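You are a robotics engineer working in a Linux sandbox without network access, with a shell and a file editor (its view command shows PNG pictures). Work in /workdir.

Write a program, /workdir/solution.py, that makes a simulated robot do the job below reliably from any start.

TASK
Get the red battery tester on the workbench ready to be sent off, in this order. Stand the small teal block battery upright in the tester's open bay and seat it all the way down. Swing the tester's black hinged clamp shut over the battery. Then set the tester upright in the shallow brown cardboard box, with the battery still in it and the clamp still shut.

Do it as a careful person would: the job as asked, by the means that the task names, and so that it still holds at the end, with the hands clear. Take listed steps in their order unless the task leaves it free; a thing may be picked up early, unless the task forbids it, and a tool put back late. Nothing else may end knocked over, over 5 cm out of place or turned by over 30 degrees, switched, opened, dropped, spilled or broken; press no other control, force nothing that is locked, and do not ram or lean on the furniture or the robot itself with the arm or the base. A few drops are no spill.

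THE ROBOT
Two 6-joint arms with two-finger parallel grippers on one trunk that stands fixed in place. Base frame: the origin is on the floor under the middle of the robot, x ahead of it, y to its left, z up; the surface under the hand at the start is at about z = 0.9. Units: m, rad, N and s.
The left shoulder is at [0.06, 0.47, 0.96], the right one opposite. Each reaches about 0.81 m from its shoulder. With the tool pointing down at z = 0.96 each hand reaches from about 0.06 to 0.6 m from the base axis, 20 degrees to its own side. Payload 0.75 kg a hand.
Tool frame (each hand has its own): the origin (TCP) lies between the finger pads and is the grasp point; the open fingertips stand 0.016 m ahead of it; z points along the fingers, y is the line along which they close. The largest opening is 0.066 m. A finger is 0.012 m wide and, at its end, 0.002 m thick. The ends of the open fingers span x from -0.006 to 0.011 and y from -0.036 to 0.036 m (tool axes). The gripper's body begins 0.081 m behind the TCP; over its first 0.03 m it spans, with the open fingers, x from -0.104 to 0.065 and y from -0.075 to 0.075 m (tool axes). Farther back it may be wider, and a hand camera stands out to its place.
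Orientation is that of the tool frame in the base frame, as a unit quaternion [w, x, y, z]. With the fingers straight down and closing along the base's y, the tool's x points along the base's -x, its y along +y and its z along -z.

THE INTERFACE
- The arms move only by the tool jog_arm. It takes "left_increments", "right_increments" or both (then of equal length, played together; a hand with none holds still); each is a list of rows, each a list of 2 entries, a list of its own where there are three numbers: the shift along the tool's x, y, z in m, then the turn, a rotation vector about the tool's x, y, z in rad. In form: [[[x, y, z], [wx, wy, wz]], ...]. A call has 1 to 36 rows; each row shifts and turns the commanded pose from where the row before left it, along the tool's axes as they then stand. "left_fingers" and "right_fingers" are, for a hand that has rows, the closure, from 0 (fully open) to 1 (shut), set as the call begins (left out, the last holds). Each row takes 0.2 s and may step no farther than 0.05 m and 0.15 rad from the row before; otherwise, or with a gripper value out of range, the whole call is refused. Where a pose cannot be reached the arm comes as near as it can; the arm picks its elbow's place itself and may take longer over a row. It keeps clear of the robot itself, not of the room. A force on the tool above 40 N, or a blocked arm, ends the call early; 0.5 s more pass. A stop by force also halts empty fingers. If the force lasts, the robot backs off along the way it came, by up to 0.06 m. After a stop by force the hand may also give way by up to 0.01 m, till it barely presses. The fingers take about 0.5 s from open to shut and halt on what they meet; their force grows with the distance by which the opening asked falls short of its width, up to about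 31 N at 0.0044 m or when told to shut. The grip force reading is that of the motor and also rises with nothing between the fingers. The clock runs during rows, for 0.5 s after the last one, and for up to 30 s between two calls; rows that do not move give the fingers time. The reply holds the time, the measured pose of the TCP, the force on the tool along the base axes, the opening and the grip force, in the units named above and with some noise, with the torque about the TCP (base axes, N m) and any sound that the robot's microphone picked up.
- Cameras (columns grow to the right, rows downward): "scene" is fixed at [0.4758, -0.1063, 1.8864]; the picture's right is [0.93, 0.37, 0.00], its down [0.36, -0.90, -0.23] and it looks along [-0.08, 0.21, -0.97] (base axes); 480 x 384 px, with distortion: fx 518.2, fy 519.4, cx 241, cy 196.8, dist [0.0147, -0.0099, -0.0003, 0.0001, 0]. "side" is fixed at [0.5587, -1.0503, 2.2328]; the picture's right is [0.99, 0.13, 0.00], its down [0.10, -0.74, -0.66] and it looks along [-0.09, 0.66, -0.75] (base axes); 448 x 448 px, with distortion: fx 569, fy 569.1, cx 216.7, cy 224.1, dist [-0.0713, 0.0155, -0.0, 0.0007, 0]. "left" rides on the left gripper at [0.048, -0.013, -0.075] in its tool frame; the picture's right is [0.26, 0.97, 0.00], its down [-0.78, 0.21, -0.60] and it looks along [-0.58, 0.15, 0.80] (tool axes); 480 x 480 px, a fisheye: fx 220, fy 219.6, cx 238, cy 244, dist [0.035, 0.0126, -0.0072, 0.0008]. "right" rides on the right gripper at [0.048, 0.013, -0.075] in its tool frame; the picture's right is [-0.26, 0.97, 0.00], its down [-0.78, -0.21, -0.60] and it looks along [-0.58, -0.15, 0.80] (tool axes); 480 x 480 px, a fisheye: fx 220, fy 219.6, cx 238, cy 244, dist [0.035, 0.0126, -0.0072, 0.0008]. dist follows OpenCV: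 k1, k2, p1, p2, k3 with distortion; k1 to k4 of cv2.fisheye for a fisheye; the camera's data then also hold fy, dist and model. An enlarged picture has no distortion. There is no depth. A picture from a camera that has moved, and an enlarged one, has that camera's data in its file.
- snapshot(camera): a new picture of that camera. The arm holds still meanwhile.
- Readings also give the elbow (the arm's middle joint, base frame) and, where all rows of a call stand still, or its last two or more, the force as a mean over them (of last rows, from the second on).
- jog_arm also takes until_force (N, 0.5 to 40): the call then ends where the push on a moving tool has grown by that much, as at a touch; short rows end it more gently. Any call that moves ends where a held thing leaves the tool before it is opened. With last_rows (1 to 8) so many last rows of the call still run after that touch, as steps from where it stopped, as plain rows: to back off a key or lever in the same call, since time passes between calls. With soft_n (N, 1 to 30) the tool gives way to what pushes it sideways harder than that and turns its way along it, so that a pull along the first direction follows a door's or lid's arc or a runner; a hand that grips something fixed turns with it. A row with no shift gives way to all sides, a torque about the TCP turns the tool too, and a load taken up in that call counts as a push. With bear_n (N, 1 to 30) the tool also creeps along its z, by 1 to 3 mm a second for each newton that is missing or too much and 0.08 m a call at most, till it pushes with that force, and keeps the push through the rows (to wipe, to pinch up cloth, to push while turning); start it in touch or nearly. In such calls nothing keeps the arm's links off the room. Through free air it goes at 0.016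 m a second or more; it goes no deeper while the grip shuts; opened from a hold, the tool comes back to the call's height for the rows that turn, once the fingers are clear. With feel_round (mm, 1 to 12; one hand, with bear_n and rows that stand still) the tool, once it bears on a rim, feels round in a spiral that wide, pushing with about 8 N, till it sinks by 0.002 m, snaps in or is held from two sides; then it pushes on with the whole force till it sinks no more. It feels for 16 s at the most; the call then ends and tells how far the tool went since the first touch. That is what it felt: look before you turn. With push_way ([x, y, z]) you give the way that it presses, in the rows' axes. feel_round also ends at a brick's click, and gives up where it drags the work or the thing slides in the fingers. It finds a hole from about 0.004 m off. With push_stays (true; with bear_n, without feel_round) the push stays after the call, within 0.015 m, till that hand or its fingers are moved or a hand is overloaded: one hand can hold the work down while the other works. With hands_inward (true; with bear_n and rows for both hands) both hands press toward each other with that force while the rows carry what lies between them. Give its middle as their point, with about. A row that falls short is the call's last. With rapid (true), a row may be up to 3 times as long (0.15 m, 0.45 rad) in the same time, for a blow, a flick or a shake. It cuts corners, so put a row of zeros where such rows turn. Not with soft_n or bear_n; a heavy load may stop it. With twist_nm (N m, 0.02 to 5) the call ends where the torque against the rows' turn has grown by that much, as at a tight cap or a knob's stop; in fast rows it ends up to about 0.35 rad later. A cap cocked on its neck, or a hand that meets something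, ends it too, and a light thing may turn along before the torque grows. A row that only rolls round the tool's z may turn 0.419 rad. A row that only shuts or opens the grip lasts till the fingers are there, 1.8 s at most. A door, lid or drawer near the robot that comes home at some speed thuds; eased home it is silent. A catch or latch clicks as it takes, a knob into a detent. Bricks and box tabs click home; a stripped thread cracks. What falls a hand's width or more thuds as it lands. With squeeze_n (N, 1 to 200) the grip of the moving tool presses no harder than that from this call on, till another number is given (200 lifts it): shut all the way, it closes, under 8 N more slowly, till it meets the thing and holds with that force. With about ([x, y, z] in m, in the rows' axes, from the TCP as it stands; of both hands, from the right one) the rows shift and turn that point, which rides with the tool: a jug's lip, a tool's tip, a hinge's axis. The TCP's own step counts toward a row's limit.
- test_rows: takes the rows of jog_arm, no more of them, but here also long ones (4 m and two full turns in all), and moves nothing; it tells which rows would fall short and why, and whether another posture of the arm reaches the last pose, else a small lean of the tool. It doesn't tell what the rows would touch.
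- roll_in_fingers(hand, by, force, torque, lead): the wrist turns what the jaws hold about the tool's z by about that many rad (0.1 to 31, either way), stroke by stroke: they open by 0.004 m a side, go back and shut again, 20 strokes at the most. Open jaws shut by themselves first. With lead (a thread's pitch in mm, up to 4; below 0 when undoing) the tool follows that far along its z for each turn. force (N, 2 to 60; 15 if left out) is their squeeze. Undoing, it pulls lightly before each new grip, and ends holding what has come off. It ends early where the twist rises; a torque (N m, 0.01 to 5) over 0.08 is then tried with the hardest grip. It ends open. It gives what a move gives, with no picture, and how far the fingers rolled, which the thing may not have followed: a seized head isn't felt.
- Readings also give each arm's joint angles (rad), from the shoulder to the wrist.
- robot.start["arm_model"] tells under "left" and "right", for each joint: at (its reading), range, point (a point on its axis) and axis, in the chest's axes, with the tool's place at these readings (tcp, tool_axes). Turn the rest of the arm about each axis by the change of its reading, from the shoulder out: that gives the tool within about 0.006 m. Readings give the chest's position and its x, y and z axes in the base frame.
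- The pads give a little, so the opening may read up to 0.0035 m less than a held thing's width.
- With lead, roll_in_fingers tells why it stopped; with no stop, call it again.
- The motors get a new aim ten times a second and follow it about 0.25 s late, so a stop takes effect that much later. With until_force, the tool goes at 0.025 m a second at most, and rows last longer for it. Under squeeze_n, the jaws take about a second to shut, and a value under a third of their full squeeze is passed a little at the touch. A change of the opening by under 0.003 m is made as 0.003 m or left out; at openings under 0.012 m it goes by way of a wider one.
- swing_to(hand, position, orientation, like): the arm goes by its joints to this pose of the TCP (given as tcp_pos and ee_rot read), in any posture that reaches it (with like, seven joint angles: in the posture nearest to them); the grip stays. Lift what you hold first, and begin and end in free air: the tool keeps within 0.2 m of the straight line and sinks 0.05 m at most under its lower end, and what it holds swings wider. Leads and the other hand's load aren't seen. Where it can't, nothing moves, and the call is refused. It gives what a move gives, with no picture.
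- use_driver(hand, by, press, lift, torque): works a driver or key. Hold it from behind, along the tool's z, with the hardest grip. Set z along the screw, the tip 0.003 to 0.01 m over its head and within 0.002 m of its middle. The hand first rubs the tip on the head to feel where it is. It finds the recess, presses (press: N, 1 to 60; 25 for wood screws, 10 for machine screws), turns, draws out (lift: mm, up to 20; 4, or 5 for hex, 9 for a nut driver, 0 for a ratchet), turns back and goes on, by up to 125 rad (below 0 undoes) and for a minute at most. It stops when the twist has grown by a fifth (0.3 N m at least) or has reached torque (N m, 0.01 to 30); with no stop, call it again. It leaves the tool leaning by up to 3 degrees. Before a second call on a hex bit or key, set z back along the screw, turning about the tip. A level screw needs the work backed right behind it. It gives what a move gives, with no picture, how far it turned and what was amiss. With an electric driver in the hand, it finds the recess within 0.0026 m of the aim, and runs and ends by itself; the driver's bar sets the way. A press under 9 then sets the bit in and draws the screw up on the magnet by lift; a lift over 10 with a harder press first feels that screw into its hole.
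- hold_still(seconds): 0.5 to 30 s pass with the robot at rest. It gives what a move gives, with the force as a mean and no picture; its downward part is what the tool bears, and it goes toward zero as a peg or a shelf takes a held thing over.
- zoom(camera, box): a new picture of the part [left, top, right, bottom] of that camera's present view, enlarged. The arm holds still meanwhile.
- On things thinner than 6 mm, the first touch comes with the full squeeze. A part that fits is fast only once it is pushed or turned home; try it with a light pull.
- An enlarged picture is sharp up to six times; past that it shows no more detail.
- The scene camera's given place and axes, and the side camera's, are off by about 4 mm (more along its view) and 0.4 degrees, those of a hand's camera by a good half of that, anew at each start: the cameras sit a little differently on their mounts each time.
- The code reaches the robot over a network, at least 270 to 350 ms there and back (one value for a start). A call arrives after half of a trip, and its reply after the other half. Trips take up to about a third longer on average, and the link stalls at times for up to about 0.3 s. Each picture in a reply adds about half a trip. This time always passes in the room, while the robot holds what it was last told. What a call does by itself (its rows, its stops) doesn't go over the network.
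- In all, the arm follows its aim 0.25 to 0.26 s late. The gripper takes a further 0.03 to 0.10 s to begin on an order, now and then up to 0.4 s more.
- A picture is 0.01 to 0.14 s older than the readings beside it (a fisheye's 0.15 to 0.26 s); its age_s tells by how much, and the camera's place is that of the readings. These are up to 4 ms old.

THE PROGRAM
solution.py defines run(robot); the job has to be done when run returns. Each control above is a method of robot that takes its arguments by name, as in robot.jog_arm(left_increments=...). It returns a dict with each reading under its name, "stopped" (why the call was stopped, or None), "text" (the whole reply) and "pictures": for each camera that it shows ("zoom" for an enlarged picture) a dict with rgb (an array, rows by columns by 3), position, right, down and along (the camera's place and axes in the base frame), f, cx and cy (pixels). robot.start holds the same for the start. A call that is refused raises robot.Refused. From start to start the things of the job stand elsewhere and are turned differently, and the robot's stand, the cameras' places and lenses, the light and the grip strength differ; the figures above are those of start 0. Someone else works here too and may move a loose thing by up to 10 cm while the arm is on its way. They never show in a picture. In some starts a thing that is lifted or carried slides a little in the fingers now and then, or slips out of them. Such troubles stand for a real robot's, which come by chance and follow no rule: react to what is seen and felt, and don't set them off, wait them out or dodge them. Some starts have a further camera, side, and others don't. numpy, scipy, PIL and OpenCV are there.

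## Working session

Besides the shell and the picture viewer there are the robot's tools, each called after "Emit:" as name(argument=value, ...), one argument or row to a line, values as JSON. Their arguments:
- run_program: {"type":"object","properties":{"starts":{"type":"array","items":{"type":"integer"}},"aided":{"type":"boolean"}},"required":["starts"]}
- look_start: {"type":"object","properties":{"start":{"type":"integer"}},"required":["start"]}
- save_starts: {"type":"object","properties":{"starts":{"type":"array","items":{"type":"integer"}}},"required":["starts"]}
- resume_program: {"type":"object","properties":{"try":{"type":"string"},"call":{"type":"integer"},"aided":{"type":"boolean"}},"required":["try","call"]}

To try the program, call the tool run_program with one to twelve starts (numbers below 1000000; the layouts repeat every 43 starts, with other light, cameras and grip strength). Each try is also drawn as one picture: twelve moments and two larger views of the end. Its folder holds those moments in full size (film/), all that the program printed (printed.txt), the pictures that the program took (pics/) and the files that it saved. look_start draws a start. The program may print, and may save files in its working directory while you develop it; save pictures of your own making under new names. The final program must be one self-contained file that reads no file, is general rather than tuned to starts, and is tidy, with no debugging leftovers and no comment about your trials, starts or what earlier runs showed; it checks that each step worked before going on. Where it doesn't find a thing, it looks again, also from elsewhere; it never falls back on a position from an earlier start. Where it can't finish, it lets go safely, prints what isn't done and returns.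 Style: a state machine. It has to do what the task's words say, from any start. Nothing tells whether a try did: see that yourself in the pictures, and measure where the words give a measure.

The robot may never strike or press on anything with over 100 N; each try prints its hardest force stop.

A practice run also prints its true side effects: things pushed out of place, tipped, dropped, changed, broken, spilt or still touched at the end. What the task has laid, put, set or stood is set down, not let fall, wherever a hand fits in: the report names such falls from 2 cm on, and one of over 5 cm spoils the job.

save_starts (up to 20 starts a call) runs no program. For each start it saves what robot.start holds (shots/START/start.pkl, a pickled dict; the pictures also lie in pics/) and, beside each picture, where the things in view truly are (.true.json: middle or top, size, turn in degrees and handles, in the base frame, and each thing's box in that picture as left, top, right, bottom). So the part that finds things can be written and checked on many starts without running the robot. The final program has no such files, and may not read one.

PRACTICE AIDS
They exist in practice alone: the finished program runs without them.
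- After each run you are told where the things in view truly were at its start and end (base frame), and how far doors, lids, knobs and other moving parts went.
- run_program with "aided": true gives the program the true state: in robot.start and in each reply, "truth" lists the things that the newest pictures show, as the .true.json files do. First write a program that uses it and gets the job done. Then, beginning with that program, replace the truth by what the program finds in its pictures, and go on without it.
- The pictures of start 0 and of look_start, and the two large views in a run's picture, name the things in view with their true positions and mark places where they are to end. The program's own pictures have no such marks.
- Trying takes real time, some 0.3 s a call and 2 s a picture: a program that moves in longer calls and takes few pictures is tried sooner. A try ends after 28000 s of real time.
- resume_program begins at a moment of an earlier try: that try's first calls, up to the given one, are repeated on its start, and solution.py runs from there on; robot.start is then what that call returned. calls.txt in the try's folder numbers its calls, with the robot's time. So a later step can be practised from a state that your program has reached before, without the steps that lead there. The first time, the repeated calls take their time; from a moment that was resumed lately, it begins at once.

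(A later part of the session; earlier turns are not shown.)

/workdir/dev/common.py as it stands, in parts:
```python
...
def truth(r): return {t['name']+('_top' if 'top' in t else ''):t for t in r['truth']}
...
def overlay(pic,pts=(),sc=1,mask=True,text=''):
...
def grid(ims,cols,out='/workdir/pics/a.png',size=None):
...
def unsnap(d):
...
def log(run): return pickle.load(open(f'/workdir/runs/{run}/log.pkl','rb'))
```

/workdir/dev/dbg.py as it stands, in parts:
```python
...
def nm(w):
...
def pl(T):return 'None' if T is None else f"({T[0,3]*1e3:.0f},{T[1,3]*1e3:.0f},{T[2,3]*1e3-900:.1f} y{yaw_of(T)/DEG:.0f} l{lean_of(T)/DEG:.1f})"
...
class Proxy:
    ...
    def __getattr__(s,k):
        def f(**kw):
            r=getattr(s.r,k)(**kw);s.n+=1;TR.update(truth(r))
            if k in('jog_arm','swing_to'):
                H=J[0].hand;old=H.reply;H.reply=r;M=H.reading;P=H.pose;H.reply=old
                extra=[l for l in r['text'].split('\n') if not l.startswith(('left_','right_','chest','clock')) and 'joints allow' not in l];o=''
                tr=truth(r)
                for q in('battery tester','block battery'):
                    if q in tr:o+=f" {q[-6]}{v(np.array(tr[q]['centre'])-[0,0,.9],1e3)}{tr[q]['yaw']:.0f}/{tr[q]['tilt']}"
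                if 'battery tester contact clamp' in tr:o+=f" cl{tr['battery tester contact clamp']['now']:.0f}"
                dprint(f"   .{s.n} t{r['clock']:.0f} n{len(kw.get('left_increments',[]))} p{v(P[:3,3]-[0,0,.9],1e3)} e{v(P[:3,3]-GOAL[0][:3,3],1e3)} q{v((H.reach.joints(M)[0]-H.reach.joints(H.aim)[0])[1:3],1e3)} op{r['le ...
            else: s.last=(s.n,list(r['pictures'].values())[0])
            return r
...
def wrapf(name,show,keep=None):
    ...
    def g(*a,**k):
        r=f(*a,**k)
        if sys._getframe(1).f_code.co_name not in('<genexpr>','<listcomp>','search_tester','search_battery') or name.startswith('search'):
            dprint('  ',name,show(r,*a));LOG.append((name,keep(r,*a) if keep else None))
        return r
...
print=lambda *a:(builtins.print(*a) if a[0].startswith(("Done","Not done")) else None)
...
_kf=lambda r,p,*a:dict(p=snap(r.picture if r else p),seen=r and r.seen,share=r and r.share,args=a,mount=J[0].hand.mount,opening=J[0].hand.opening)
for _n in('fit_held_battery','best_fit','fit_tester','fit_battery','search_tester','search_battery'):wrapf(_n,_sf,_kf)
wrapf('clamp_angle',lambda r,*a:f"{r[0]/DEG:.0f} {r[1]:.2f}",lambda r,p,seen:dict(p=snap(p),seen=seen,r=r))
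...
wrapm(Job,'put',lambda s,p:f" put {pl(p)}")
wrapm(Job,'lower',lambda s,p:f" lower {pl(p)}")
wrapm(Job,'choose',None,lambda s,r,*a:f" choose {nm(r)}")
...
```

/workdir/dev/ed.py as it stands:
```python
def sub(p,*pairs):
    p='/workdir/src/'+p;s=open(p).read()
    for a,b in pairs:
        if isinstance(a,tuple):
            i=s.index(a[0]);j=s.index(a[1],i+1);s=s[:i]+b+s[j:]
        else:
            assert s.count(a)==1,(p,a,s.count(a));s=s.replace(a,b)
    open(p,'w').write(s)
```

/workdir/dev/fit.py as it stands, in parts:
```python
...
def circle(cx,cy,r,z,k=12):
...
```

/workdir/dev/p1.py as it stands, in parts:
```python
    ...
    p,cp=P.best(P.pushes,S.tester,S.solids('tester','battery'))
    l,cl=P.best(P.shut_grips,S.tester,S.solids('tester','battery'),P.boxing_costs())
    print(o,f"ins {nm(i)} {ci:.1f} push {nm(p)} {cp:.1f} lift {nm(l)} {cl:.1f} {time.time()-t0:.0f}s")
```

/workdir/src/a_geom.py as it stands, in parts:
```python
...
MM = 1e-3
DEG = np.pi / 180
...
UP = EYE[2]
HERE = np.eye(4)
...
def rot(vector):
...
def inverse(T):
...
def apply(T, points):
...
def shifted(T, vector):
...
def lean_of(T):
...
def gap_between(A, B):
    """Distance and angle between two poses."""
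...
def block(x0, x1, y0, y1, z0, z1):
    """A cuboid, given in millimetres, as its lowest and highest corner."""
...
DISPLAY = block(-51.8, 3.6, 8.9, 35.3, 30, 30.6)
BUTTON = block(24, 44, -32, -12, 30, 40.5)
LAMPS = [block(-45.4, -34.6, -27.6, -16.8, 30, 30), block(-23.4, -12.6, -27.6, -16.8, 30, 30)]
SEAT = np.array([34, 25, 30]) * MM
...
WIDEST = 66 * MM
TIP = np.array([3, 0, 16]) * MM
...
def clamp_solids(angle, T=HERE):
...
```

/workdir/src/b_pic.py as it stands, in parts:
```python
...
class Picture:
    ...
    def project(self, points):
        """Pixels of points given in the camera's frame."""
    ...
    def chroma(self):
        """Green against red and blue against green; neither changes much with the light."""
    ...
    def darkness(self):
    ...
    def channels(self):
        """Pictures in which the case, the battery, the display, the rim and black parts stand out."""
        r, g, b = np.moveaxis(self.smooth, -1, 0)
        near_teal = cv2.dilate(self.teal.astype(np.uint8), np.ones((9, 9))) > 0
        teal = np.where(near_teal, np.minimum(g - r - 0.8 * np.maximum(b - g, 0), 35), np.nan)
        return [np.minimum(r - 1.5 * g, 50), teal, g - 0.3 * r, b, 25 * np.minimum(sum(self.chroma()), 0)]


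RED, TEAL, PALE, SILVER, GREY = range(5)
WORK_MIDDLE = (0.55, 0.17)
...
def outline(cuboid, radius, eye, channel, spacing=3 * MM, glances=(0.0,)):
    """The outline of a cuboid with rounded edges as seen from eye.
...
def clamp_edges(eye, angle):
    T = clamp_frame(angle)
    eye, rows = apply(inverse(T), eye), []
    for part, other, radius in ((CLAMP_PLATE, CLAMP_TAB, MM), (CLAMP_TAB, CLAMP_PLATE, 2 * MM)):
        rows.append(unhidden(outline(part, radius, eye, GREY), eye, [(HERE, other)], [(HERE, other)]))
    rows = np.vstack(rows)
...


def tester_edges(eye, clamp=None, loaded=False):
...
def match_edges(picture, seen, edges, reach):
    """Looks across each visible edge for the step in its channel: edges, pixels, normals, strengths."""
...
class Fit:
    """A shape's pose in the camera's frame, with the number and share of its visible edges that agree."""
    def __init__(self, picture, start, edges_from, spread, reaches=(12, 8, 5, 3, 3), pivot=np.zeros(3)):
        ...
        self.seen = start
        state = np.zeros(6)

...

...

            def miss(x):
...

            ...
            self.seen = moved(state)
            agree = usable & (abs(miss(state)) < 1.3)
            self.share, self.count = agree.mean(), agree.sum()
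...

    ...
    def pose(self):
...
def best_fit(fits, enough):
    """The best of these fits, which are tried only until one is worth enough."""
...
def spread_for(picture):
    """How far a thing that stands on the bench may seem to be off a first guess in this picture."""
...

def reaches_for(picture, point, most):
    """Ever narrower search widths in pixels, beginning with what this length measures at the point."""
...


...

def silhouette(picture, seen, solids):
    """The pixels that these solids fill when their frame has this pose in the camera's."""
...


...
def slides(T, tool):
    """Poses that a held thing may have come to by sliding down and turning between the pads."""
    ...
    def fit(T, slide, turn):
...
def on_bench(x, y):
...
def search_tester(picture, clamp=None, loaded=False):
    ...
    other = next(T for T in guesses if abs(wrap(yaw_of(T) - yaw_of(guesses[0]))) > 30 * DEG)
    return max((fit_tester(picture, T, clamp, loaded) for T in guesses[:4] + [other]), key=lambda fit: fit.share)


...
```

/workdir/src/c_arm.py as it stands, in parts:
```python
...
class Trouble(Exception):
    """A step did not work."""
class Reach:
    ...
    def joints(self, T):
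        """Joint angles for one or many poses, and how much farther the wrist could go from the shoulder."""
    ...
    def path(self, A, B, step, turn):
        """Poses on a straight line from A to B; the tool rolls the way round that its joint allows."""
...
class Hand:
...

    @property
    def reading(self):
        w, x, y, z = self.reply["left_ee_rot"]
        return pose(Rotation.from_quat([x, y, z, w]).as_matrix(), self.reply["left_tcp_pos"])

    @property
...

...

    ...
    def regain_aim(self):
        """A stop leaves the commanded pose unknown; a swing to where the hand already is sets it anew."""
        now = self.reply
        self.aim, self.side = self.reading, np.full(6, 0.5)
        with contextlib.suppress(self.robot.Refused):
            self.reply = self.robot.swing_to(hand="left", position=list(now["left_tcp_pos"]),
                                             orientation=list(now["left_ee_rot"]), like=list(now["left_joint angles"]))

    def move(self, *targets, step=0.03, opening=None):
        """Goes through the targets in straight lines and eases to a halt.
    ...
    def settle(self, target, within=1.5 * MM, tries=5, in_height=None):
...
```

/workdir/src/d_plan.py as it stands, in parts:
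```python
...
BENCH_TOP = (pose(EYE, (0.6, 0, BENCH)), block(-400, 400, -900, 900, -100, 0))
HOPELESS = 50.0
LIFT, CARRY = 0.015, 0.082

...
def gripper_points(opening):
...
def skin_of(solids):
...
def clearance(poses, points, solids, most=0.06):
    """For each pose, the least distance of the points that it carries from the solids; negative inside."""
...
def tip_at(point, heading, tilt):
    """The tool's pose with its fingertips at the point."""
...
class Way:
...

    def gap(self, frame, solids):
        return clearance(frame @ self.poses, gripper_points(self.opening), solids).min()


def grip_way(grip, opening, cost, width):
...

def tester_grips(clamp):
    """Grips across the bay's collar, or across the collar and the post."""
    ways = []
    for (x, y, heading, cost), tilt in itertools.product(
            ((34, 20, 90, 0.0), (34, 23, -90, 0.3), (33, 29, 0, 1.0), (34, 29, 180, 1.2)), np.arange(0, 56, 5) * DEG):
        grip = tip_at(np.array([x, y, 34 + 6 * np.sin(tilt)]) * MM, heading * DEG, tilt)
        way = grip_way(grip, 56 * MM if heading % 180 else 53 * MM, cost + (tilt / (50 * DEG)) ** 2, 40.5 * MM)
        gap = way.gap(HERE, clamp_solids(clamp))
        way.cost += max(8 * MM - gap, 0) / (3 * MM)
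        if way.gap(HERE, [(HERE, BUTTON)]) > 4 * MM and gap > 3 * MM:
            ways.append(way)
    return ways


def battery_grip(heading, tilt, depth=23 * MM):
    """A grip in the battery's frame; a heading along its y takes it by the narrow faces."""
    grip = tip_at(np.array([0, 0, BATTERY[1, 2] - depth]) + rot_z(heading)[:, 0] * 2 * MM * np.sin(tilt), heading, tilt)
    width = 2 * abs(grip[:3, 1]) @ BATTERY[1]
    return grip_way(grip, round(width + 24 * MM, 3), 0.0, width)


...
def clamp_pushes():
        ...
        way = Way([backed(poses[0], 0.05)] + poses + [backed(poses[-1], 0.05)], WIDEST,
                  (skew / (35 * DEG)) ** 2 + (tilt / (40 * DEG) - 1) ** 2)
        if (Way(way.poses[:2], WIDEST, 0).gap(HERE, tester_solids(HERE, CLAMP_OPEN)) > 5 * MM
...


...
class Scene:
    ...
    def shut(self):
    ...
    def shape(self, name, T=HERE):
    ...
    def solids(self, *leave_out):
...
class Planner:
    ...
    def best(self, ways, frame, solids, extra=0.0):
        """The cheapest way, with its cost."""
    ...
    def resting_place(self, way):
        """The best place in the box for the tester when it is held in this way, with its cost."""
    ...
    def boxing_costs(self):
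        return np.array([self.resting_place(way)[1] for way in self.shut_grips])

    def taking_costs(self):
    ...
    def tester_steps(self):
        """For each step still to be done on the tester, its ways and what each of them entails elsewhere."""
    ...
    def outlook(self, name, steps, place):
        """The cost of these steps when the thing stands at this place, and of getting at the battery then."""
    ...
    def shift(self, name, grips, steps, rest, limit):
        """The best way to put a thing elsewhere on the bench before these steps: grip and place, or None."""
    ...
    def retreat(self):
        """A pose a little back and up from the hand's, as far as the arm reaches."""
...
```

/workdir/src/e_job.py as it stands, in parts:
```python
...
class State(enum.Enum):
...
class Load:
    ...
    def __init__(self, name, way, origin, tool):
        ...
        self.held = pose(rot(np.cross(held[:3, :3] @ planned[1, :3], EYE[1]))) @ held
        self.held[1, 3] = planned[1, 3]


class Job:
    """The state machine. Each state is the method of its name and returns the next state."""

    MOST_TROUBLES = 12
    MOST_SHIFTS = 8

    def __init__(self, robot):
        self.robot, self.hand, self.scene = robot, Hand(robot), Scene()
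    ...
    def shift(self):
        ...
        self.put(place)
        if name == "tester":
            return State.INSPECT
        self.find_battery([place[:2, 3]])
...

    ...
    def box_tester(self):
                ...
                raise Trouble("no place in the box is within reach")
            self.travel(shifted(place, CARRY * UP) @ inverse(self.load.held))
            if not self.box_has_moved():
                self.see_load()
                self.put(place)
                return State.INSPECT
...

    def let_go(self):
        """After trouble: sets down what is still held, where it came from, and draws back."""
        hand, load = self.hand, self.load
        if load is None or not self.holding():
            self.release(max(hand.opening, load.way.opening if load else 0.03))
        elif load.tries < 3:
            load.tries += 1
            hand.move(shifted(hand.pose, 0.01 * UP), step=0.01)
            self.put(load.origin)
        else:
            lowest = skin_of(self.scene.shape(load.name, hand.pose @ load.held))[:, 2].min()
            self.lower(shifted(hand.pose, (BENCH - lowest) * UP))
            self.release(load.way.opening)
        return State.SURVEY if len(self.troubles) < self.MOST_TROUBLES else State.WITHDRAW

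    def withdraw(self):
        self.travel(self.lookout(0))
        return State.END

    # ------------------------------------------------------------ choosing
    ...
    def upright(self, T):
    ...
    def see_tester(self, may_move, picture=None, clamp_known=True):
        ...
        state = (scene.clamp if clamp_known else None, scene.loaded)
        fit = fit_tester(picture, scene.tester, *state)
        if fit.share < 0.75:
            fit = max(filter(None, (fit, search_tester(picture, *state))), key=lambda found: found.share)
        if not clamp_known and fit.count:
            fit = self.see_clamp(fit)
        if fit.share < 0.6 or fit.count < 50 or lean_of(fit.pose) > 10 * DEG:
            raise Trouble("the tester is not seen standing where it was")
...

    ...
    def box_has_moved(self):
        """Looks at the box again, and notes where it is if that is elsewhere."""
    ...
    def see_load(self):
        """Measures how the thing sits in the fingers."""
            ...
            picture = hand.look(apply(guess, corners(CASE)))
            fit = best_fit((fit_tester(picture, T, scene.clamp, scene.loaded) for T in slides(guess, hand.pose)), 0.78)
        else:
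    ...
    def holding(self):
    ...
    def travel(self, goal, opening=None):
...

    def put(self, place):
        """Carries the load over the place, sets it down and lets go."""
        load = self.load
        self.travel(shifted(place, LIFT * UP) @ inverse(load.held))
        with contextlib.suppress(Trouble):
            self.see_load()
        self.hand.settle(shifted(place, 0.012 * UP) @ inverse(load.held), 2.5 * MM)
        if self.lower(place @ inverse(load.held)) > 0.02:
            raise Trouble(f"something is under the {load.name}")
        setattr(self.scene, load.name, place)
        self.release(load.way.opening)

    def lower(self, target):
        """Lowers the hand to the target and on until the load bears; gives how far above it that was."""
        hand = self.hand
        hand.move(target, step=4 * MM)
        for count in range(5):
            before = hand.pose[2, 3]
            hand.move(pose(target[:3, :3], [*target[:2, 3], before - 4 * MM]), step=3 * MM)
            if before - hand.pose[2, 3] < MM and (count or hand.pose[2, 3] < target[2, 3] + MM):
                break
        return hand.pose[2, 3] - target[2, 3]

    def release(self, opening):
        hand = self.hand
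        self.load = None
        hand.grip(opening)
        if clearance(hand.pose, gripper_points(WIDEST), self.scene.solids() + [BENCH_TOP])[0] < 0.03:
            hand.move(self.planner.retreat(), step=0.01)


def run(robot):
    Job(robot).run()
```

```bash
cd /workdir && cat > dev/v16.py <<'E'
from common import *
ims=[]
for a in sys.argv[1:]:
    run,ns=a.split(':');L=log(run)
    for n in map(int,ns.split(',')):
        c=[d for k,d in L if k in('fit_tester','search_tester') and d and d['p']['n']==n and d['seen'] is not None]
        d=max(c,key=lambda d:d['share']);p=unsnap(d['p']);args=d['args'][-2:]
        seen=d['seen'];E=tester_edges(inverse(seen)[:3,3],*args);E,f,nr,st=match_edges(p,seen,E,3)
        at=p.project(apply(seen,E[:,:3]));ok=(st>2.5)&(abs(((at-f)*nr).sum(1))<1.3)
        p.rgb=255*(p.rgb/255)**.7
        im=overlay(p,text=f"{run} {n} {d['share']:.2f}")
        for u,o,s in zip(at,ok,st):cv2.circle(im,tuple(np.round(u).astype(int).tolist()),1,(0,255,0) if o else (255,255,0) if s>2.5 else (255,0,255),-1)
        ims.append(im);print(n,p.rgb.shape,[f"{ok[E[:,9]==c].sum()}/{(E[:,9]==c).sum()}" for c in range(5)])
grid(ims,3,size=520)
E
cd dev && python3 v16.py 019_start9:121,138 019_start10:44,59 019_start11:55 019_start1:91
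```

```text
121 (480, 480, 3) ['77/131', '0/0', '3/11', '41/88', '25/89']
138 (480, 480, 3) ['101/145', '0/0', '14/18', '57/92', '18/85']
44 (480, 480, 3) ['18/58', '0/0', '0/0', '9/70', '17/52']
59 (480, 480, 3) ['39/52', '0/0', '0/0', '22/58', '18/47']
55 (480, 480, 3) ['57/86', '0/0', '76/76', '41/87', '23/90']
91 (480, 480, 3) ['67/93', '0/0', '76/76', '54/87', '12/90']
```

View /workdir/pics/a.png

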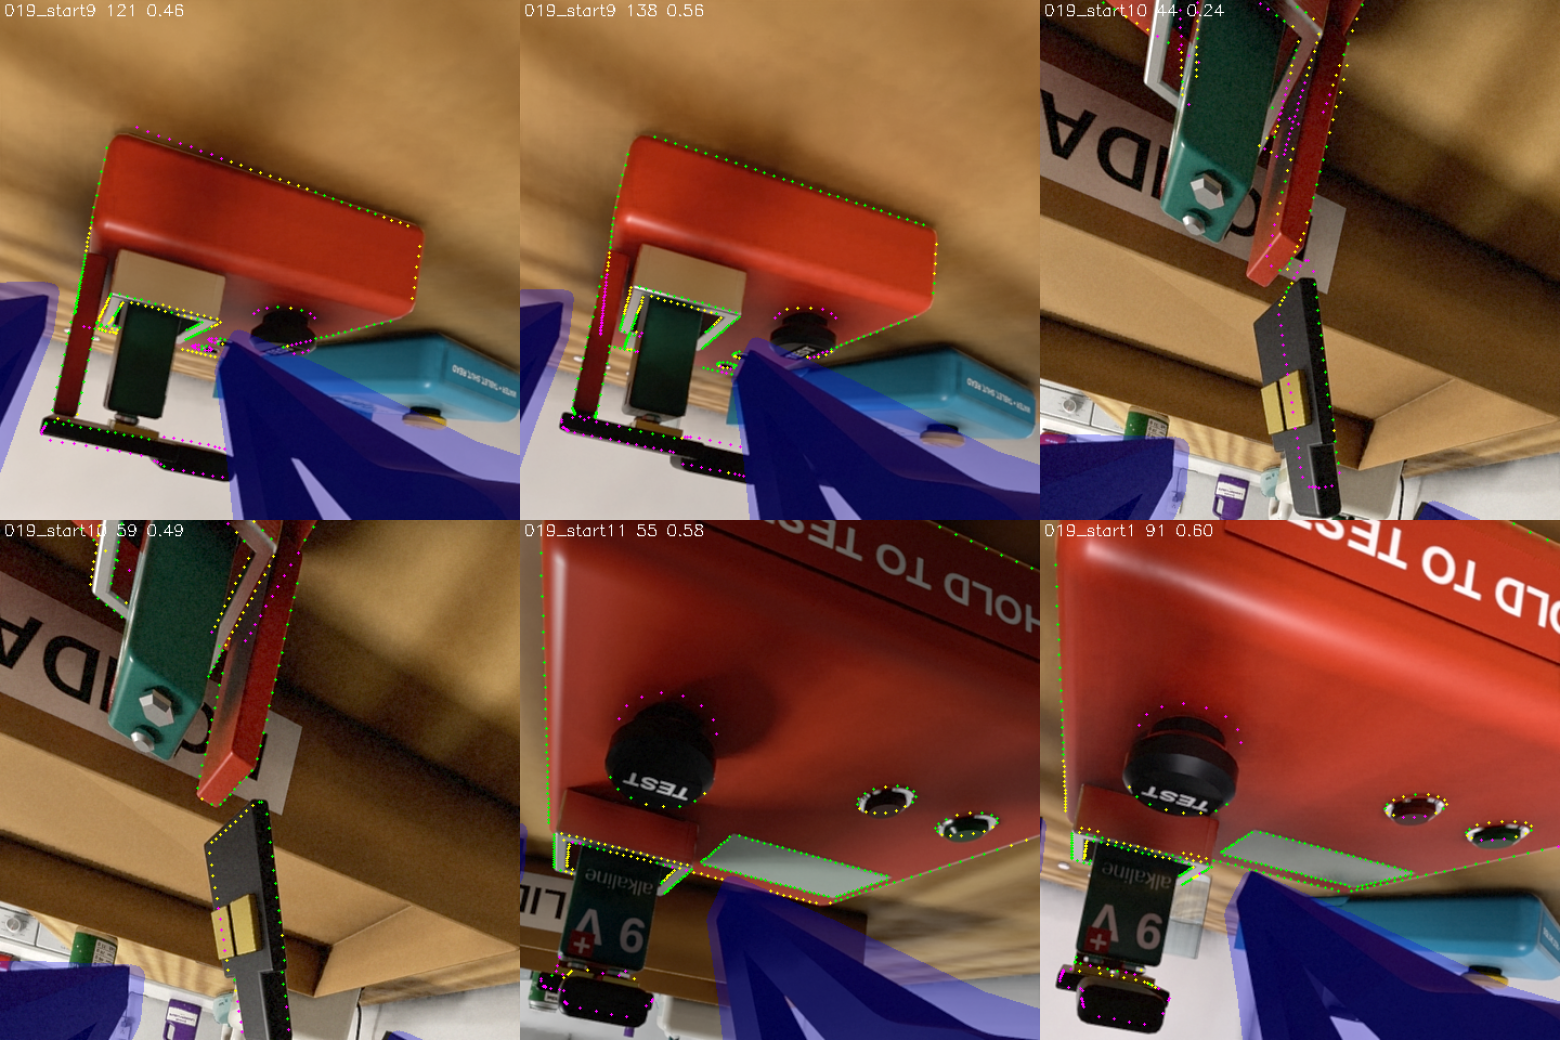

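```bash
cd /workdir && cp -r src /tmp/src_bak5 && cat > dev/t11.py <<'E'
# refit all logged hand-camera tester fits from their logged guesses
from common import *
out=[];R=[]
for run in sorted(sum([glob.glob(f'/workdir/runs/{a}*') for a in sys.argv[1:]],[])):
    run=run.split('/')[-1];done=set();o=[]
    for k,d in log(run):
        if k!='fit_tester' or not d['p']['on_hand'] or d['p']['n'] in done:continue
        done.add(d['p']['n']);p=unsnap(d['p']);t=p.truth.get('battery tester')
        g,cl,ld=d['args'];f=refit_tester(p,g,cl,ld) if 'refit_tester' in globals() else fit_tester(p,g,cl,ld)
        R.append(f.share)
        if f.share<.7 or d['share']<.62:o.append(f"{p.n}:{d['share']:.2f}>{f.share:.2f}({f.count},{gap_between(f.pose,g)[0]*1e3:.0f}mm,{lean_of(f.pose)/DEG:.0f})")
    print(run,len(done),*o)
print(np.percentile(R,[0,5,25,50,75]))
E
cat > /tmp/e.py <<'E'
import sys;sys.path.insert(0,'/workdir/dev')
from ed import sub
sub('a_geom.py',("BUTTON = block(24, 44, -32, -12, 30, 40.5)\n","BUTTON = block(24, 44, -32, -12, 34.5, 40.5)\n"))
sub('b_pic.py',
("""        return [np.minimum(r - 1.5 * g, 50), teal, g - 0.3 * r, b, 25 * np.minimum(sum(self.chroma()), 0)]""",
"""        grey = 25 * np.minimum(sum(self.chroma()), 0)
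        return [np.minimum(r - 1.5 * g, 50), teal, g - 0.3 * r, b, grey, grey + 0.6 * self.darkness()]"""),
("the case, the battery, the display, the rim and black parts stand out","the case, the battery, the display, the rim, the lamps and the clamp stand out"),
("RED, TEAL, PALE, SILVER, GREY = range(5)","RED, TEAL, PALE, SILVER, GREY, BLACK = range(6)"),
("outline(part, radius, eye, GREY)","outline(part, radius, eye, BLACK)"),
("abs(miss(state)) < 1.3)","abs(miss(state)) < 0.43 * reach)"),
(("def reaches_for(","def silhouette("),'''def reaches_for(picture, point, most, least=0.0):
    """Ever narrower search widths in pixels, between what these lengths measure at the point."""
    scale = picture.focus[0] / np.linalg.norm(point - picture.place[:3, 3])
    first, last = np.maximum([most * scale, least * scale], 3)
    return np.r_[np.geomspace(first, last, 7), last]


def fit_tester(picture, guess, clamp=None, loaded=False):
    return Fit(picture, inverse(picture.place) @ guess, lambda eye: tester_edges(eye, clamp, loaded),
               spread_for(picture), reaches_for(picture, guess[:3, 3], 11 * MM, 1.8 * MM))


def refit_tester(picture, guess, clamp, loaded):
    """Fits the tester about where it is expected, allowing for a camera that points a little off."""
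    nudges = np.array([[0, 0, 0], [1, 0, 0], [-1, 0, 0], [0, 1, 0], [0, -1, 0]]) * 5 * DEG
    guesses = (picture.place @ pose(rot(nudge)) @ inverse(picture.place) @ guess for nudge in nudges)
    return best_fit((fit_tester(picture, T, clamp, loaded) for T in guesses), 0.8)


'''))
E
cd dev; python3 /tmp/e.py; (python3 t11.py 019_start1 > /tmp/o1.txt & python3 t11.py 019_start9 016 015_start[02] > /tmp/o2.txt; wait); cat /tmp/o1.txt /tmp/o2.txt
```

```text
019_start1 17 6:0.27>0.94(377,21mm,5) 67:0.32>0.42(102,4mm,3) 88:0.14>0.76(258,18mm,4) 91:0.60>0.79(271,3mm,1) 130:0.13>0.82(314,17mm,3)
019_start10 16 44:0.24>0.57(96,8mm,1) 59:0.49>0.57(89,6mm,1) 74:0.46>0.54(83,5mm,2) 87:0.67>0.68(59,8mm,4) 94:0.28>0.79(291,14mm,4)
019_start11 13 43:0.42>0.40(131,8mm,5) 55:0.58>0.76(257,0mm,0) 63:0.66>0.66(250,8mm,1) 72:0.62>0.74(249,1mm,0)
[0.4043 0.5468 0.7786 0.8382 0.9159]
015_start0 8
015_start2 8
016_start1 13 6:0.26>0.93(374,22mm,6) 37:0.18>0.89(351,22mm,2) 117:0.21>0.86(351,17mm,2)
019_start9 41 91:0.17>0.50(118,22mm,4) 100:0.62>0.69(239,9mm,1) 104:0.57>0.65(223,1mm,0) 112:0.24>0.87(270,30mm,0) 119:0.61>0.70(255,5mm,1) 121:0.46>0.47(149,4mm,0) 138:0.56>0.66(225,1mm,0) 146:0.17>0.73(263,19mm,1) 155:0.45>0.52(167,3mm,0) 163:0.24>0.73(263,20mm,1) 172:0.57>0.63(208,1mm,0) 180:0.65>0.66(246,8mm,1) 189:0.56>0.65(219,1mm,0) 197:0.21>0.74(259,15mm,1) 204:0.61>0.69(241,10mm,1) 207:0.55>0.61(206,1mm,0) 215:0.25>0.33(111,32mm,9) 237:0.55>0.62(210,1mm,0) 245:0.22>0.29(110,19mm,6) 255:0.55>0.61(204,1mm,0) 263:0.23>0.74(267,21mm,1) 270:0.63>0.68(227,7mm,1) 274:0.60>0.64(205,1mm,1)
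[0.2941 0.5096 0.7014 0.8259 0.8771]
```

```bash
cd /workdir && cat > dev/v16.py <<'E'
from common import *
ims=[]
for a in sys.argv[1:]:
    run,ns=a.split(':');L=log(run)
    for n in map(int,ns.split(',')):
        d=[d for k,d in L if k=='fit_tester' and d['p']['n']==n][0];p=unsnap(d['p']);g,cl,ld=d['args']
        F=refit_tester(p,g,cl,ld);seen=F.seen;r=reaches_for(p,g[:3,3],11*MM,1.8*MM)[-1]
        E=tester_edges(inverse(seen)[:3,3],cl,ld);E,f,nr,st=match_edges(p,seen,E,r)
        at=p.project(apply(seen,E[:,:3]));ok=(st>2.5)&(abs(((at-f)*nr).sum(1))<.43*r)
        p.rgb=255*(p.rgb/255)**.7
        im=overlay(p,text=f"{run} {n} {F.share:.2f}")
        for u,o,s in zip(at,ok,st):cv2.circle(im,tuple(np.round(u).astype(int).tolist()),1,(0,255,0) if o else (255,255,0) if s>2.5 else (255,0,255),-1)
        ims.append(im);print(n,f"{r:.1f} f{p.focus[0]:.0f}",[f"{ok[E[:,9]==c].sum()}/{(E[:,9]==c).sum()}" for c in range(6)])
grid(ims,3,size=520)
E
cd dev && python3 v16.py 019_start9:91,121,245 019_start11:43 019_start1:67 019_start10:44
```

```text
91 3.1 f429 ['65/78', '0/0', '12/17', '19/57', '4/40', '18/43']
121 3.4 f327 ['68/132', '0/0', '4/10', '45/88', '7/37', '24/51']
245 3.0 f351 ['45/164', '0/0', '19/62', '48/100', '0/48', '0/0']
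43 3.0 f414 ['62/129', '0/0', '25/39', '22/56', '8/48', '16/52']
67 3.0 f328 ['40/74', '0/0', '0/16', '39/82', '0/16', '24/52']
44 3.7 f355 ['40/54', '0/0', '0/0', '24/60', '0/0', '31/53']
```

View /workdir/pics/a.png

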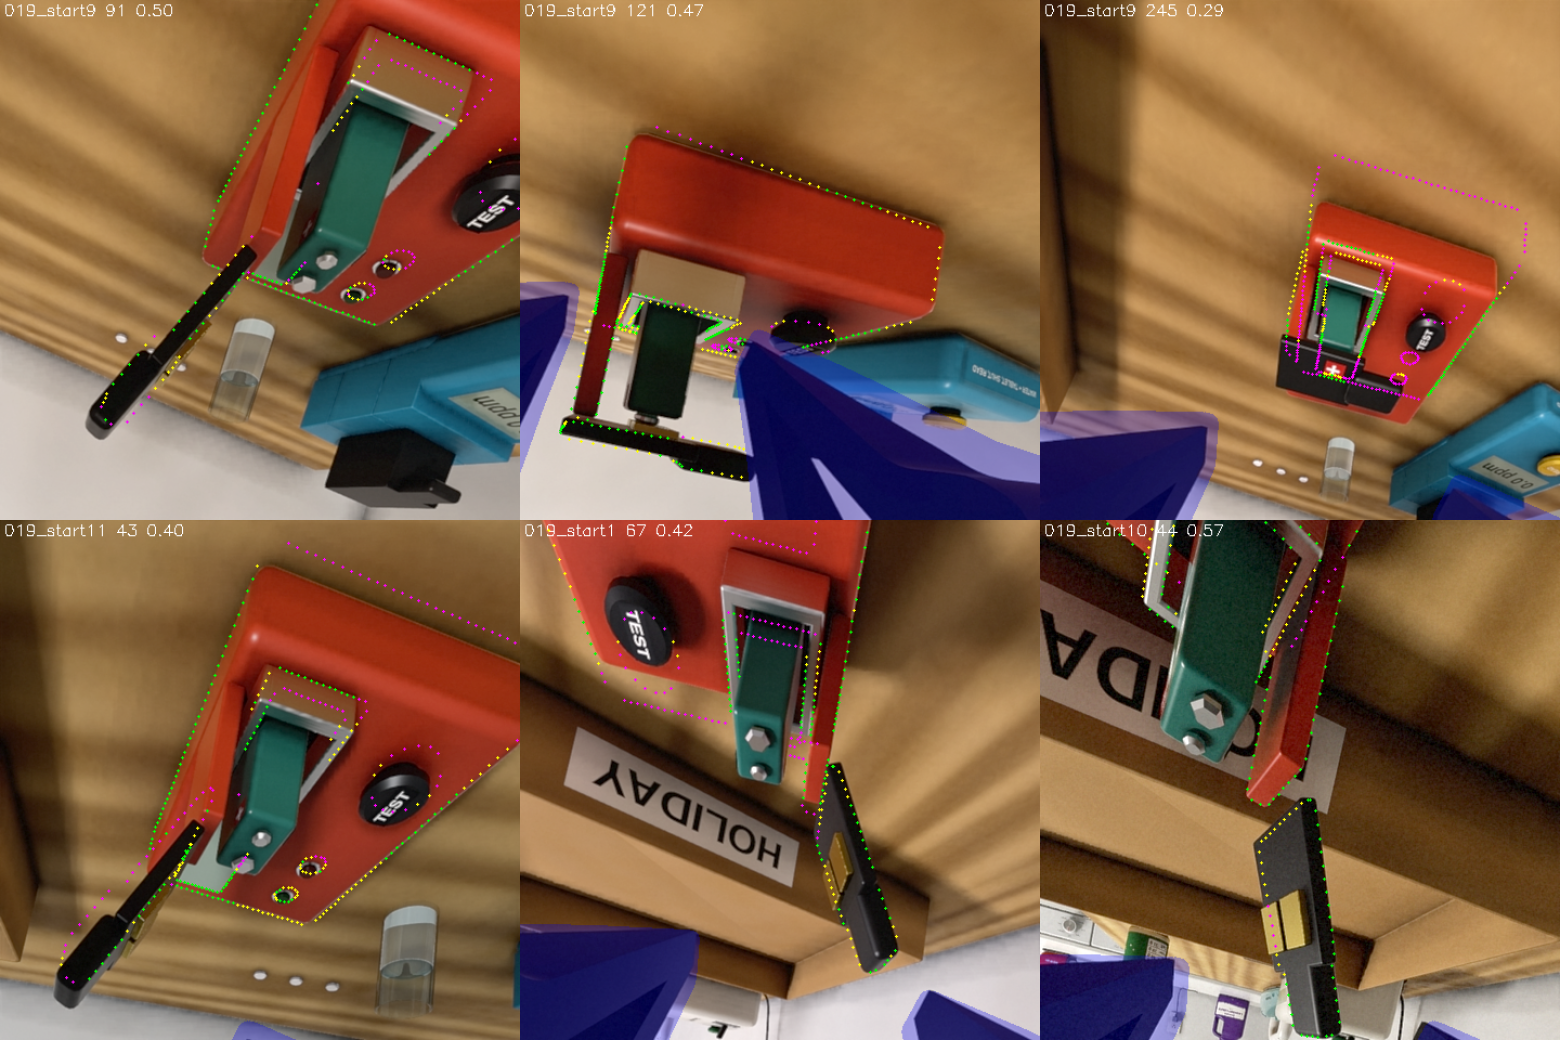

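```bash
cd /workdir && cat > /tmp/e.py <<'E'
import sys;sys.path.insert(0,'/workdir/dev')
from ed import sub
sub('b_pic.py',
(("def fit_tester(","def silhouette("),'''def fit_tester(picture, guess, clamp=None, loaded=False, off=7 * MM):
    return Fit(picture, inverse(picture.place) @ guess, lambda eye: tester_edges(eye, clamp, loaded),
               spread_for(picture), reaches_for(picture, guess[:3, 3], off, 1.8 * MM))


def refit_tester(picture, guess, clamp, loaded):
    """Fits the tester about where it is expected: first by its red outline, from a few starts if need be."""
    def red_edges(eye):
        edges = tester_edges(eye, clamp, loaded)
        return edges[edges[:, 9] == RED]

    def fits():
        for nudge in np.array([[0, 0, 0], [1, 0, 0], [-1, 0, 0], [0, 1, 0], [0, -1, 0]]) * 5 * DEG:
            seen = pose(rot(nudge)) @ inverse(picture.place) @ guess
            rough = Fit(picture, seen, red_edges, spread_for(picture) * [1, 1, 1, 0.4, 0.4, 0.5],
                        reaches_for(picture, guess[:3, 3], 25 * MM, 4 * MM))
            yield fit_tester(picture, rough.pose, clamp, loaded, 5 * MM)
            yield fit_tester(picture, picture.place @ seen, clamp, loaded, 11 * MM)

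    return best_fit(fits(), 0.8)


'''),
("fit_tester(picture, T, clamp, loaded) for T in guesses[:4]","fit_tester(picture, T, clamp, loaded, 11 * MM) for T in guesses[:4]"))
E
cd dev; python3 /tmp/e.py; sed -i "s/g,cl,ld=d\['args'\]/g,cl,ld=d['args'][:3]/" t11.py v16.py; time (python3 t11.py 019_start1 > /tmp/o1.txt & python3 t11.py 019_start9 016 015_start[02] > /tmp/o2.txt; wait); cat /tmp/o1.txt /tmp/o2.txt
```

```text
019_start1 17 6:0.27>0.94(377,22mm,5) 67:0.32>0.77(176,15mm,4) 88:0.14>0.77(260,18mm,4) 91:0.60>0.80(273,3mm,1) 130:0.13>0.81(310,17mm,3)
019_start10 16 44:0.24>0.57(96,8mm,1) 59:0.49>0.57(89,6mm,1) 74:0.46>0.59(91,5mm,1) 94:0.28>0.79(291,14mm,4)
019_start11 13 43:0.42>0.82(253,9mm,1) 55:0.58>0.76(257,0mm,0) 63:0.66>0.67(251,8mm,1) 72:0.62>0.74(249,1mm,0)
[0.5705 0.6096 0.7909 0.836  0.9151]
015_start0 8
015_start2 8
016_start1 13 6:0.26>0.93(374,22mm,6) 37:0.18>0.89(351,22mm,2) 117:0.21>0.86(351,17mm,2)
019_start9 41 91:0.17>0.78(194,25mm,3) 100:0.62>0.69(239,9mm,1) 104:0.57>0.65(225,1mm,0) 112:0.24>0.85(265,30mm,0) 119:0.61>0.70(256,5mm,1) 121:0.46>0.51(163,4mm,2) 138:0.56>0.67(228,1mm,0) 146:0.17>0.73(263,19mm,1) 155:0.45>0.53(170,3mm,0) 163:0.24>0.73(263,20mm,1) 172:0.57>0.63(209,1mm,0) 180:0.65>0.66(246,8mm,1) 189:0.56>0.65(219,1mm,0) 197:0.21>0.74(259,15mm,1) 204:0.61>0.69(241,10mm,1) 207:0.55>0.62(210,1mm,0) 215:0.25>0.87(271,29mm,0) 237:0.55>0.62(210,1mm,0) 245:0.22>0.60(226,16mm,1) 255:0.55>0.61(204,1mm,0) 263:0.23>0.74(267,21mm,1) 270:0.63>0.68(227,7mm,1) 274:0.60>0.65(210,1mm,1)
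[0.5094 0.6143 0.729  0.8295 0.8776]
real	0m41.794s
user	1m1.444s
sys	0m0.347s
```

```bash
cd /workdir && cat > /tmp/e.py <<'E'
import sys;sys.path.insert(0,'/workdir/dev')
from ed import sub
sub('c_arm.py',
("""        now = self.reply
        self.aim, self.side = self.reading, np.full(6, 0.5)
        with contextlib.suppress(self.robot.Refused):
            self.reply = self.robot.swing_to(hand="left", position=list(now["left_tcp_pos"]),
                                             orientation=list(now["left_ee_rot"]), like=list(now["left_joint angles"]))
""","""        now, above = self.reply, shifted(self.reading, 6 * MM * UP)
        self.aim, self.side = self.reading, np.full(6, 0.5)
        with contextlib.suppress(self.robot.Refused):
            self.reply = self.robot.swing_to(hand="left", position=above[:3, 3].tolist(),
                                             orientation=list(now["left_ee_rot"]), like=list(now["left_joint angles"]))
            self.aim = above
"""))
sub('d_plan.py',
("LIFT, CARRY = 0.015, 0.082","LIFT, CARRY = 0.015, 0.088"),
("""    def gap(self, frame, solids):""","""    @property
    def on_collar(self):
        return self.width > 35 * MM

    def gap(self, frame, solids):"""),
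(("def tester_grips(clamp):","def battery_grip("),'''def tester_grips(clamp):
    """Grips across the post from behind, across the bay's collar, or across the collar and the post.

    The collar is low, so that a tester that slides in the fingers is soon lost from it.
    """
    ways = [grip_way(tip_at(np.array([34, 45.5, 47]) * MM, -90 * DEG, tilt * DEG), 46 * MM, abs(tilt - 48) / 10, 24 * MM)
            for tilt in (44, 48, 52, 56)]
    for (x, y, heading, cost), tilt in itertools.product(
            ((34, 20, 90, 0.5), (34, 23, -90, 0.8), (33, 29, 0, 1.5), (34, 29, 180, 1.7)), np.arange(0, 56, 5) * DEG):
        grip = tip_at(np.array([x, y, 34 + 6 * np.sin(tilt)]) * MM, heading * DEG, tilt)
        ways.append(grip_way(grip, 56 * MM if heading % 180 else 53 * MM, cost + (tilt / (50 * DEG)) ** 2, 40.5 * MM))
    gaps = [way.gap(HERE, clamp_solids(clamp)) for way in ways]
    for way, gap in zip(ways, gaps):
        way.cost += max(8 * MM - gap, 0) / (3 * MM)
    return [way for way, gap in zip(ways, gaps) if gap > 3 * MM and way.gap(HERE, [(HERE, BUTTON)]) > 4 * MM]


'''),
("(skew / (35 * DEG)) ** 2 + (tilt / (40 * DEG) - 1) ** 2)","(skew / (35 * DEG)) ** 2 + (tilt / (40 * DEG) - 1) ** 2 + (tilt > 50 * DEG))"),
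("""        return np.array([self.resting_place(way)[1] for way in self.shut_grips])
""","""        \"\"\"The lift over the box's wall is worth turning the tester for the surer grip, once its clamp is shut.\"\"\"
        risk = 20 if self.scene.shut else 2.5
        return np.array([self.resting_place(way)[1] + risk * way.on_collar for way in self.shut_grips])
"""))
sub('e_job.py',
("""        self.held[1, 3] = planned[1, 3]
""","""        self.held[1, 3] = planned[1, 3]
        self.first_axes = self.held[:3, :3]

    @property
    def stance(self):
        \"\"\"Its pose between the pads once it stands; a tester that hangs askew turns back as it is set down.\"\"\"
        if self.name == "battery":
            return self.held
        return pose(self.first_axes, TIP - self.first_axes @ apply(inverse(self.held), TIP))
"""),
("shifted(place, CARRY * UP) @ inverse(self.load.held))\n            if not self.box_has_moved():\n                self.see_load()\n",
 "shifted(place, CARRY * UP) @ inverse(self.load.stance))\n            if not self.box_has_moved():\n"),
(("    def let_go(self):","    def withdraw("),'''    def let_go(self):
        """After trouble: sets down what is still held, right there if there is room or else where it came from."""
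        hand, scene, load = self.hand, self.scene, self.load
        if load is not None and self.holding():
            load.tries += 1
            below = self.upright(hand.pose @ load.stance)
            room = clearance(below, skin_of(scene.shape(load.name)), scene.solids(load.name))[0]
            if load.tries < 3 and (load.name == "battery" or room < 6 * MM or not on_bench(*below[:2, 3])):
                hand.move(shifted(hand.pose, 0.015 * UP), step=0.01)
                self.put(load.origin)
            elif load.tries < 4:
                self.lower(hand.pose, 45)
        if self.load is not None or hand.opening < 0.03:
            self.release(load.way.opening if load else 0.04)
        else:
            self.draw_back()
        return State.SURVEY if len(self.troubles) < self.MOST_TROUBLES else State.WITHDRAW

'''),
("""        fit = fit_tester(picture, scene.tester, *state)
        if fit.share < 0.75:
""","""        fit = refit_tester(picture, scene.tester, *state)
        if fit.share < 0.6:
"""),
("if fit.share < 0.6 or fit.count < 50 or","if fit.share < 0.5 or fit.count < 50 or"),
("""        if name == "tester":
            hand.move(shifted(hand.pose, -4 * MM * UP), step=3 * MM)""","""        if way.on_collar:
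            hand.move(shifted(hand.pose, -4 * MM * UP), step=3 * MM)"""),
("best_fit((fit_tester(picture, T, scene.clamp, scene.loaded) for T in slides(guess, hand.pose)), 0.78)",
 "best_fit((fit_tester(picture, T, scene.clamp, scene.loaded) for T in slides(guess, hand.pose)), 0.72)"),
(("    def put(self, place):","def run(robot):"),'''    def put(self, place):
        """Carries the load over the place, sets it down and lets go."""
        hand, load = self.hand, self.load
        if gap_between(hand.pose @ load.stance, shifted(place, CARRY * UP))[0] < 0.02:
            self.see_load()
        self.travel(shifted(place, LIFT * UP) @ inverse(load.stance))
        with contextlib.suppress(Trouble):
            self.see_load()
        hand.settle(shifted(place, 0.01 * UP) @ inverse(load.stance), 2.5 * MM, 3, 7 * MM)
        if self.lower(place @ inverse(load.stance)) > 0.02:
            raise Trouble(f"something is under the {load.name}")
        setattr(self.scene, load.name, place)
        self.release(load.way.opening)

    def lower(self, target, steps=5):
        """Lowers the hand to the target and on in steps until the load bears; gives how far above it that was."""
        hand = self.hand
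        hand.move(target, step=4 * MM)
        for count in range(steps):
            before = hand.pose[2, 3]
            hand.move(pose(target[:3, :3], [*target[:2, 3], before - 4 * MM]), step=3 * MM)
            if before - hand.pose[2, 3] < MM and (count or steps < 9 and hand.pose[2, 3] < target[2, 3] + MM):
                break
        return hand.pose[2, 3] - target[2, 3]

    def release(self, opening):
        self.load = None
        self.hand.grip(opening)
        self.draw_back()

    def draw_back(self):
        if clearance(self.hand.pose, gripper_points(WIDEST), self.scene.solids() + [BENCH_TOP])[0] < 0.03:
            self.hand.move(self.planner.retreat(), step=0.01)


'''))
s=open('/workdir/dev/dbg.py').read()
s=s.replace("""op{r['left_opening']*1e3:.0f}/""","""s{H.reach.joints(M)[1]*1e3:.0f} F{np.linalg.norm(r['left_contact_force']):.0f} op{r['left_opening']*1e3:.0f}/""")
s=s.replace("if not l.startswith(('left_','right_','chest','clock'))","if not l.startswith(('left_','right_','chest','clock','stops so far'))")
s=s.replace("lambda s,p:f\" lower {pl(p)}\"","lambda s,p,*a:f\" lower {pl(p)}\"")
s=s.replace("'best_fit','fit_tester'","'best_fit','refit_tester','fit_tester'").replace("not in('<genexpr>',","not in('fits','refit_tester','<genexpr>',")
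open('/workdir/dev/dbg.py','w').write(s)
s=open('/workdir/dev/p1.py').read()
s=s.replace("""    l,cl=P.best(""","""    S.loaded=True;S.clamp=0.0
    for k in range(3):
        steps=P.tester_steps();c=P.outlook('tester',steps,S.tester)
        sh=P.shift('tester',P.shut_grips,steps,HERE,c-3) if c>6 else None
        if sh is None:break
        S.tester=sh[1];o+=f" | {c:.0f} TURN {nm(sh[0])} {pl(sh[1])}"
    l,cl=P.best(""").replace("""-T[2,2])/DEG:.0f}\"""","""-T[2,2])/DEG:.0f}\"+'P'*(w.width==24*MM)""")
open('/workdir/dev/p1.py','w').write(s)
s=open('/workdir/dev/dbg.py').read().replace("""-T[2,2])/DEG:.0f}\"""","""-T[2,2])/DEG:.0f}\"+'P'*(w.width==24*MM)""");open('/workdir/dev/dbg.py','w').write(s)
E
python3 /tmp/e.py && ./mk.sh && (cd dev && (python3 p1.py $(seq 0 21) > /tmp/p1a.txt & python3 p1.py $(seq 22 42) > /tmp/p1b.txt; wait); tail -n +3 /tmp/p1a.txt | sed 's/push [^ ]* [^ ]* //;s/0\.\([0-9][0-9]\)/\1/g'; tail -n +4 /tmp/p1b.txt| sed 's/push [^ ]* [^ ]* //;s/0\.\([0-9][0-9]\)/\1/g')
```

```text
built
open_grips h-90t44P h-90t48P h-90t52P h-90t56P h90t5 h90t10 h90t15 h90t20 h90t25 h90t30 h90t35 h90t40 h90t45 h90t50 h90t55 h-90t55 h-0t45 h-0t50 h-0t55 h180t45 h180t50 h180t55Traceback (most recent call last):
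  File "/workdir/dev/p1.py", line 30, in <module>
    S.battery=sh[1];o+=f" {c:.0f} BAT {nm(sh[0])}"
                                       ~~^^^^^^^
  File "/workdir/dev/p1.py", line 11, in nm
    T=w.poses[-1];return f"h{np.arctan2(-T[0,1],T[1,1])/DEG:.0f}t{np.arctan2(-T[2,0],-T[2,2])/DEG:.0f}"+'P'*(w.width==24*MM)
                                                                                                        ~~~^^~~~~~~~~~~~~~~~
TypeError: can't multiply sequence by non-int of type 'numpy.bool'
Traceback (most recent call last):
  File "/workdir/dev/p1.py", line 40, in <module>
    print(o,f"ins {nm(i)} {ci:.1f} push {nm(p)} {cp:.1f} lift {nm(l)} {cl:.1f} {time.time()-t0:.0f}s")
                   ~~^^^
  File "/workdir/dev/p1.py", line 11, in nm
    T=w.poses[-1];return f"h{np.arctan2(-T[0,1],T[1,1])/DEG:.0f}t{np.arctan2(-T[2,0],-T[2,2])/DEG:.0f}"+'P'*(w.width==24*MM)
                                                                                                        ~~~^^~~~~~~~~~~~~~~~
TypeError: can't multiply sequence by non-int of type 'numpy.bool'
```

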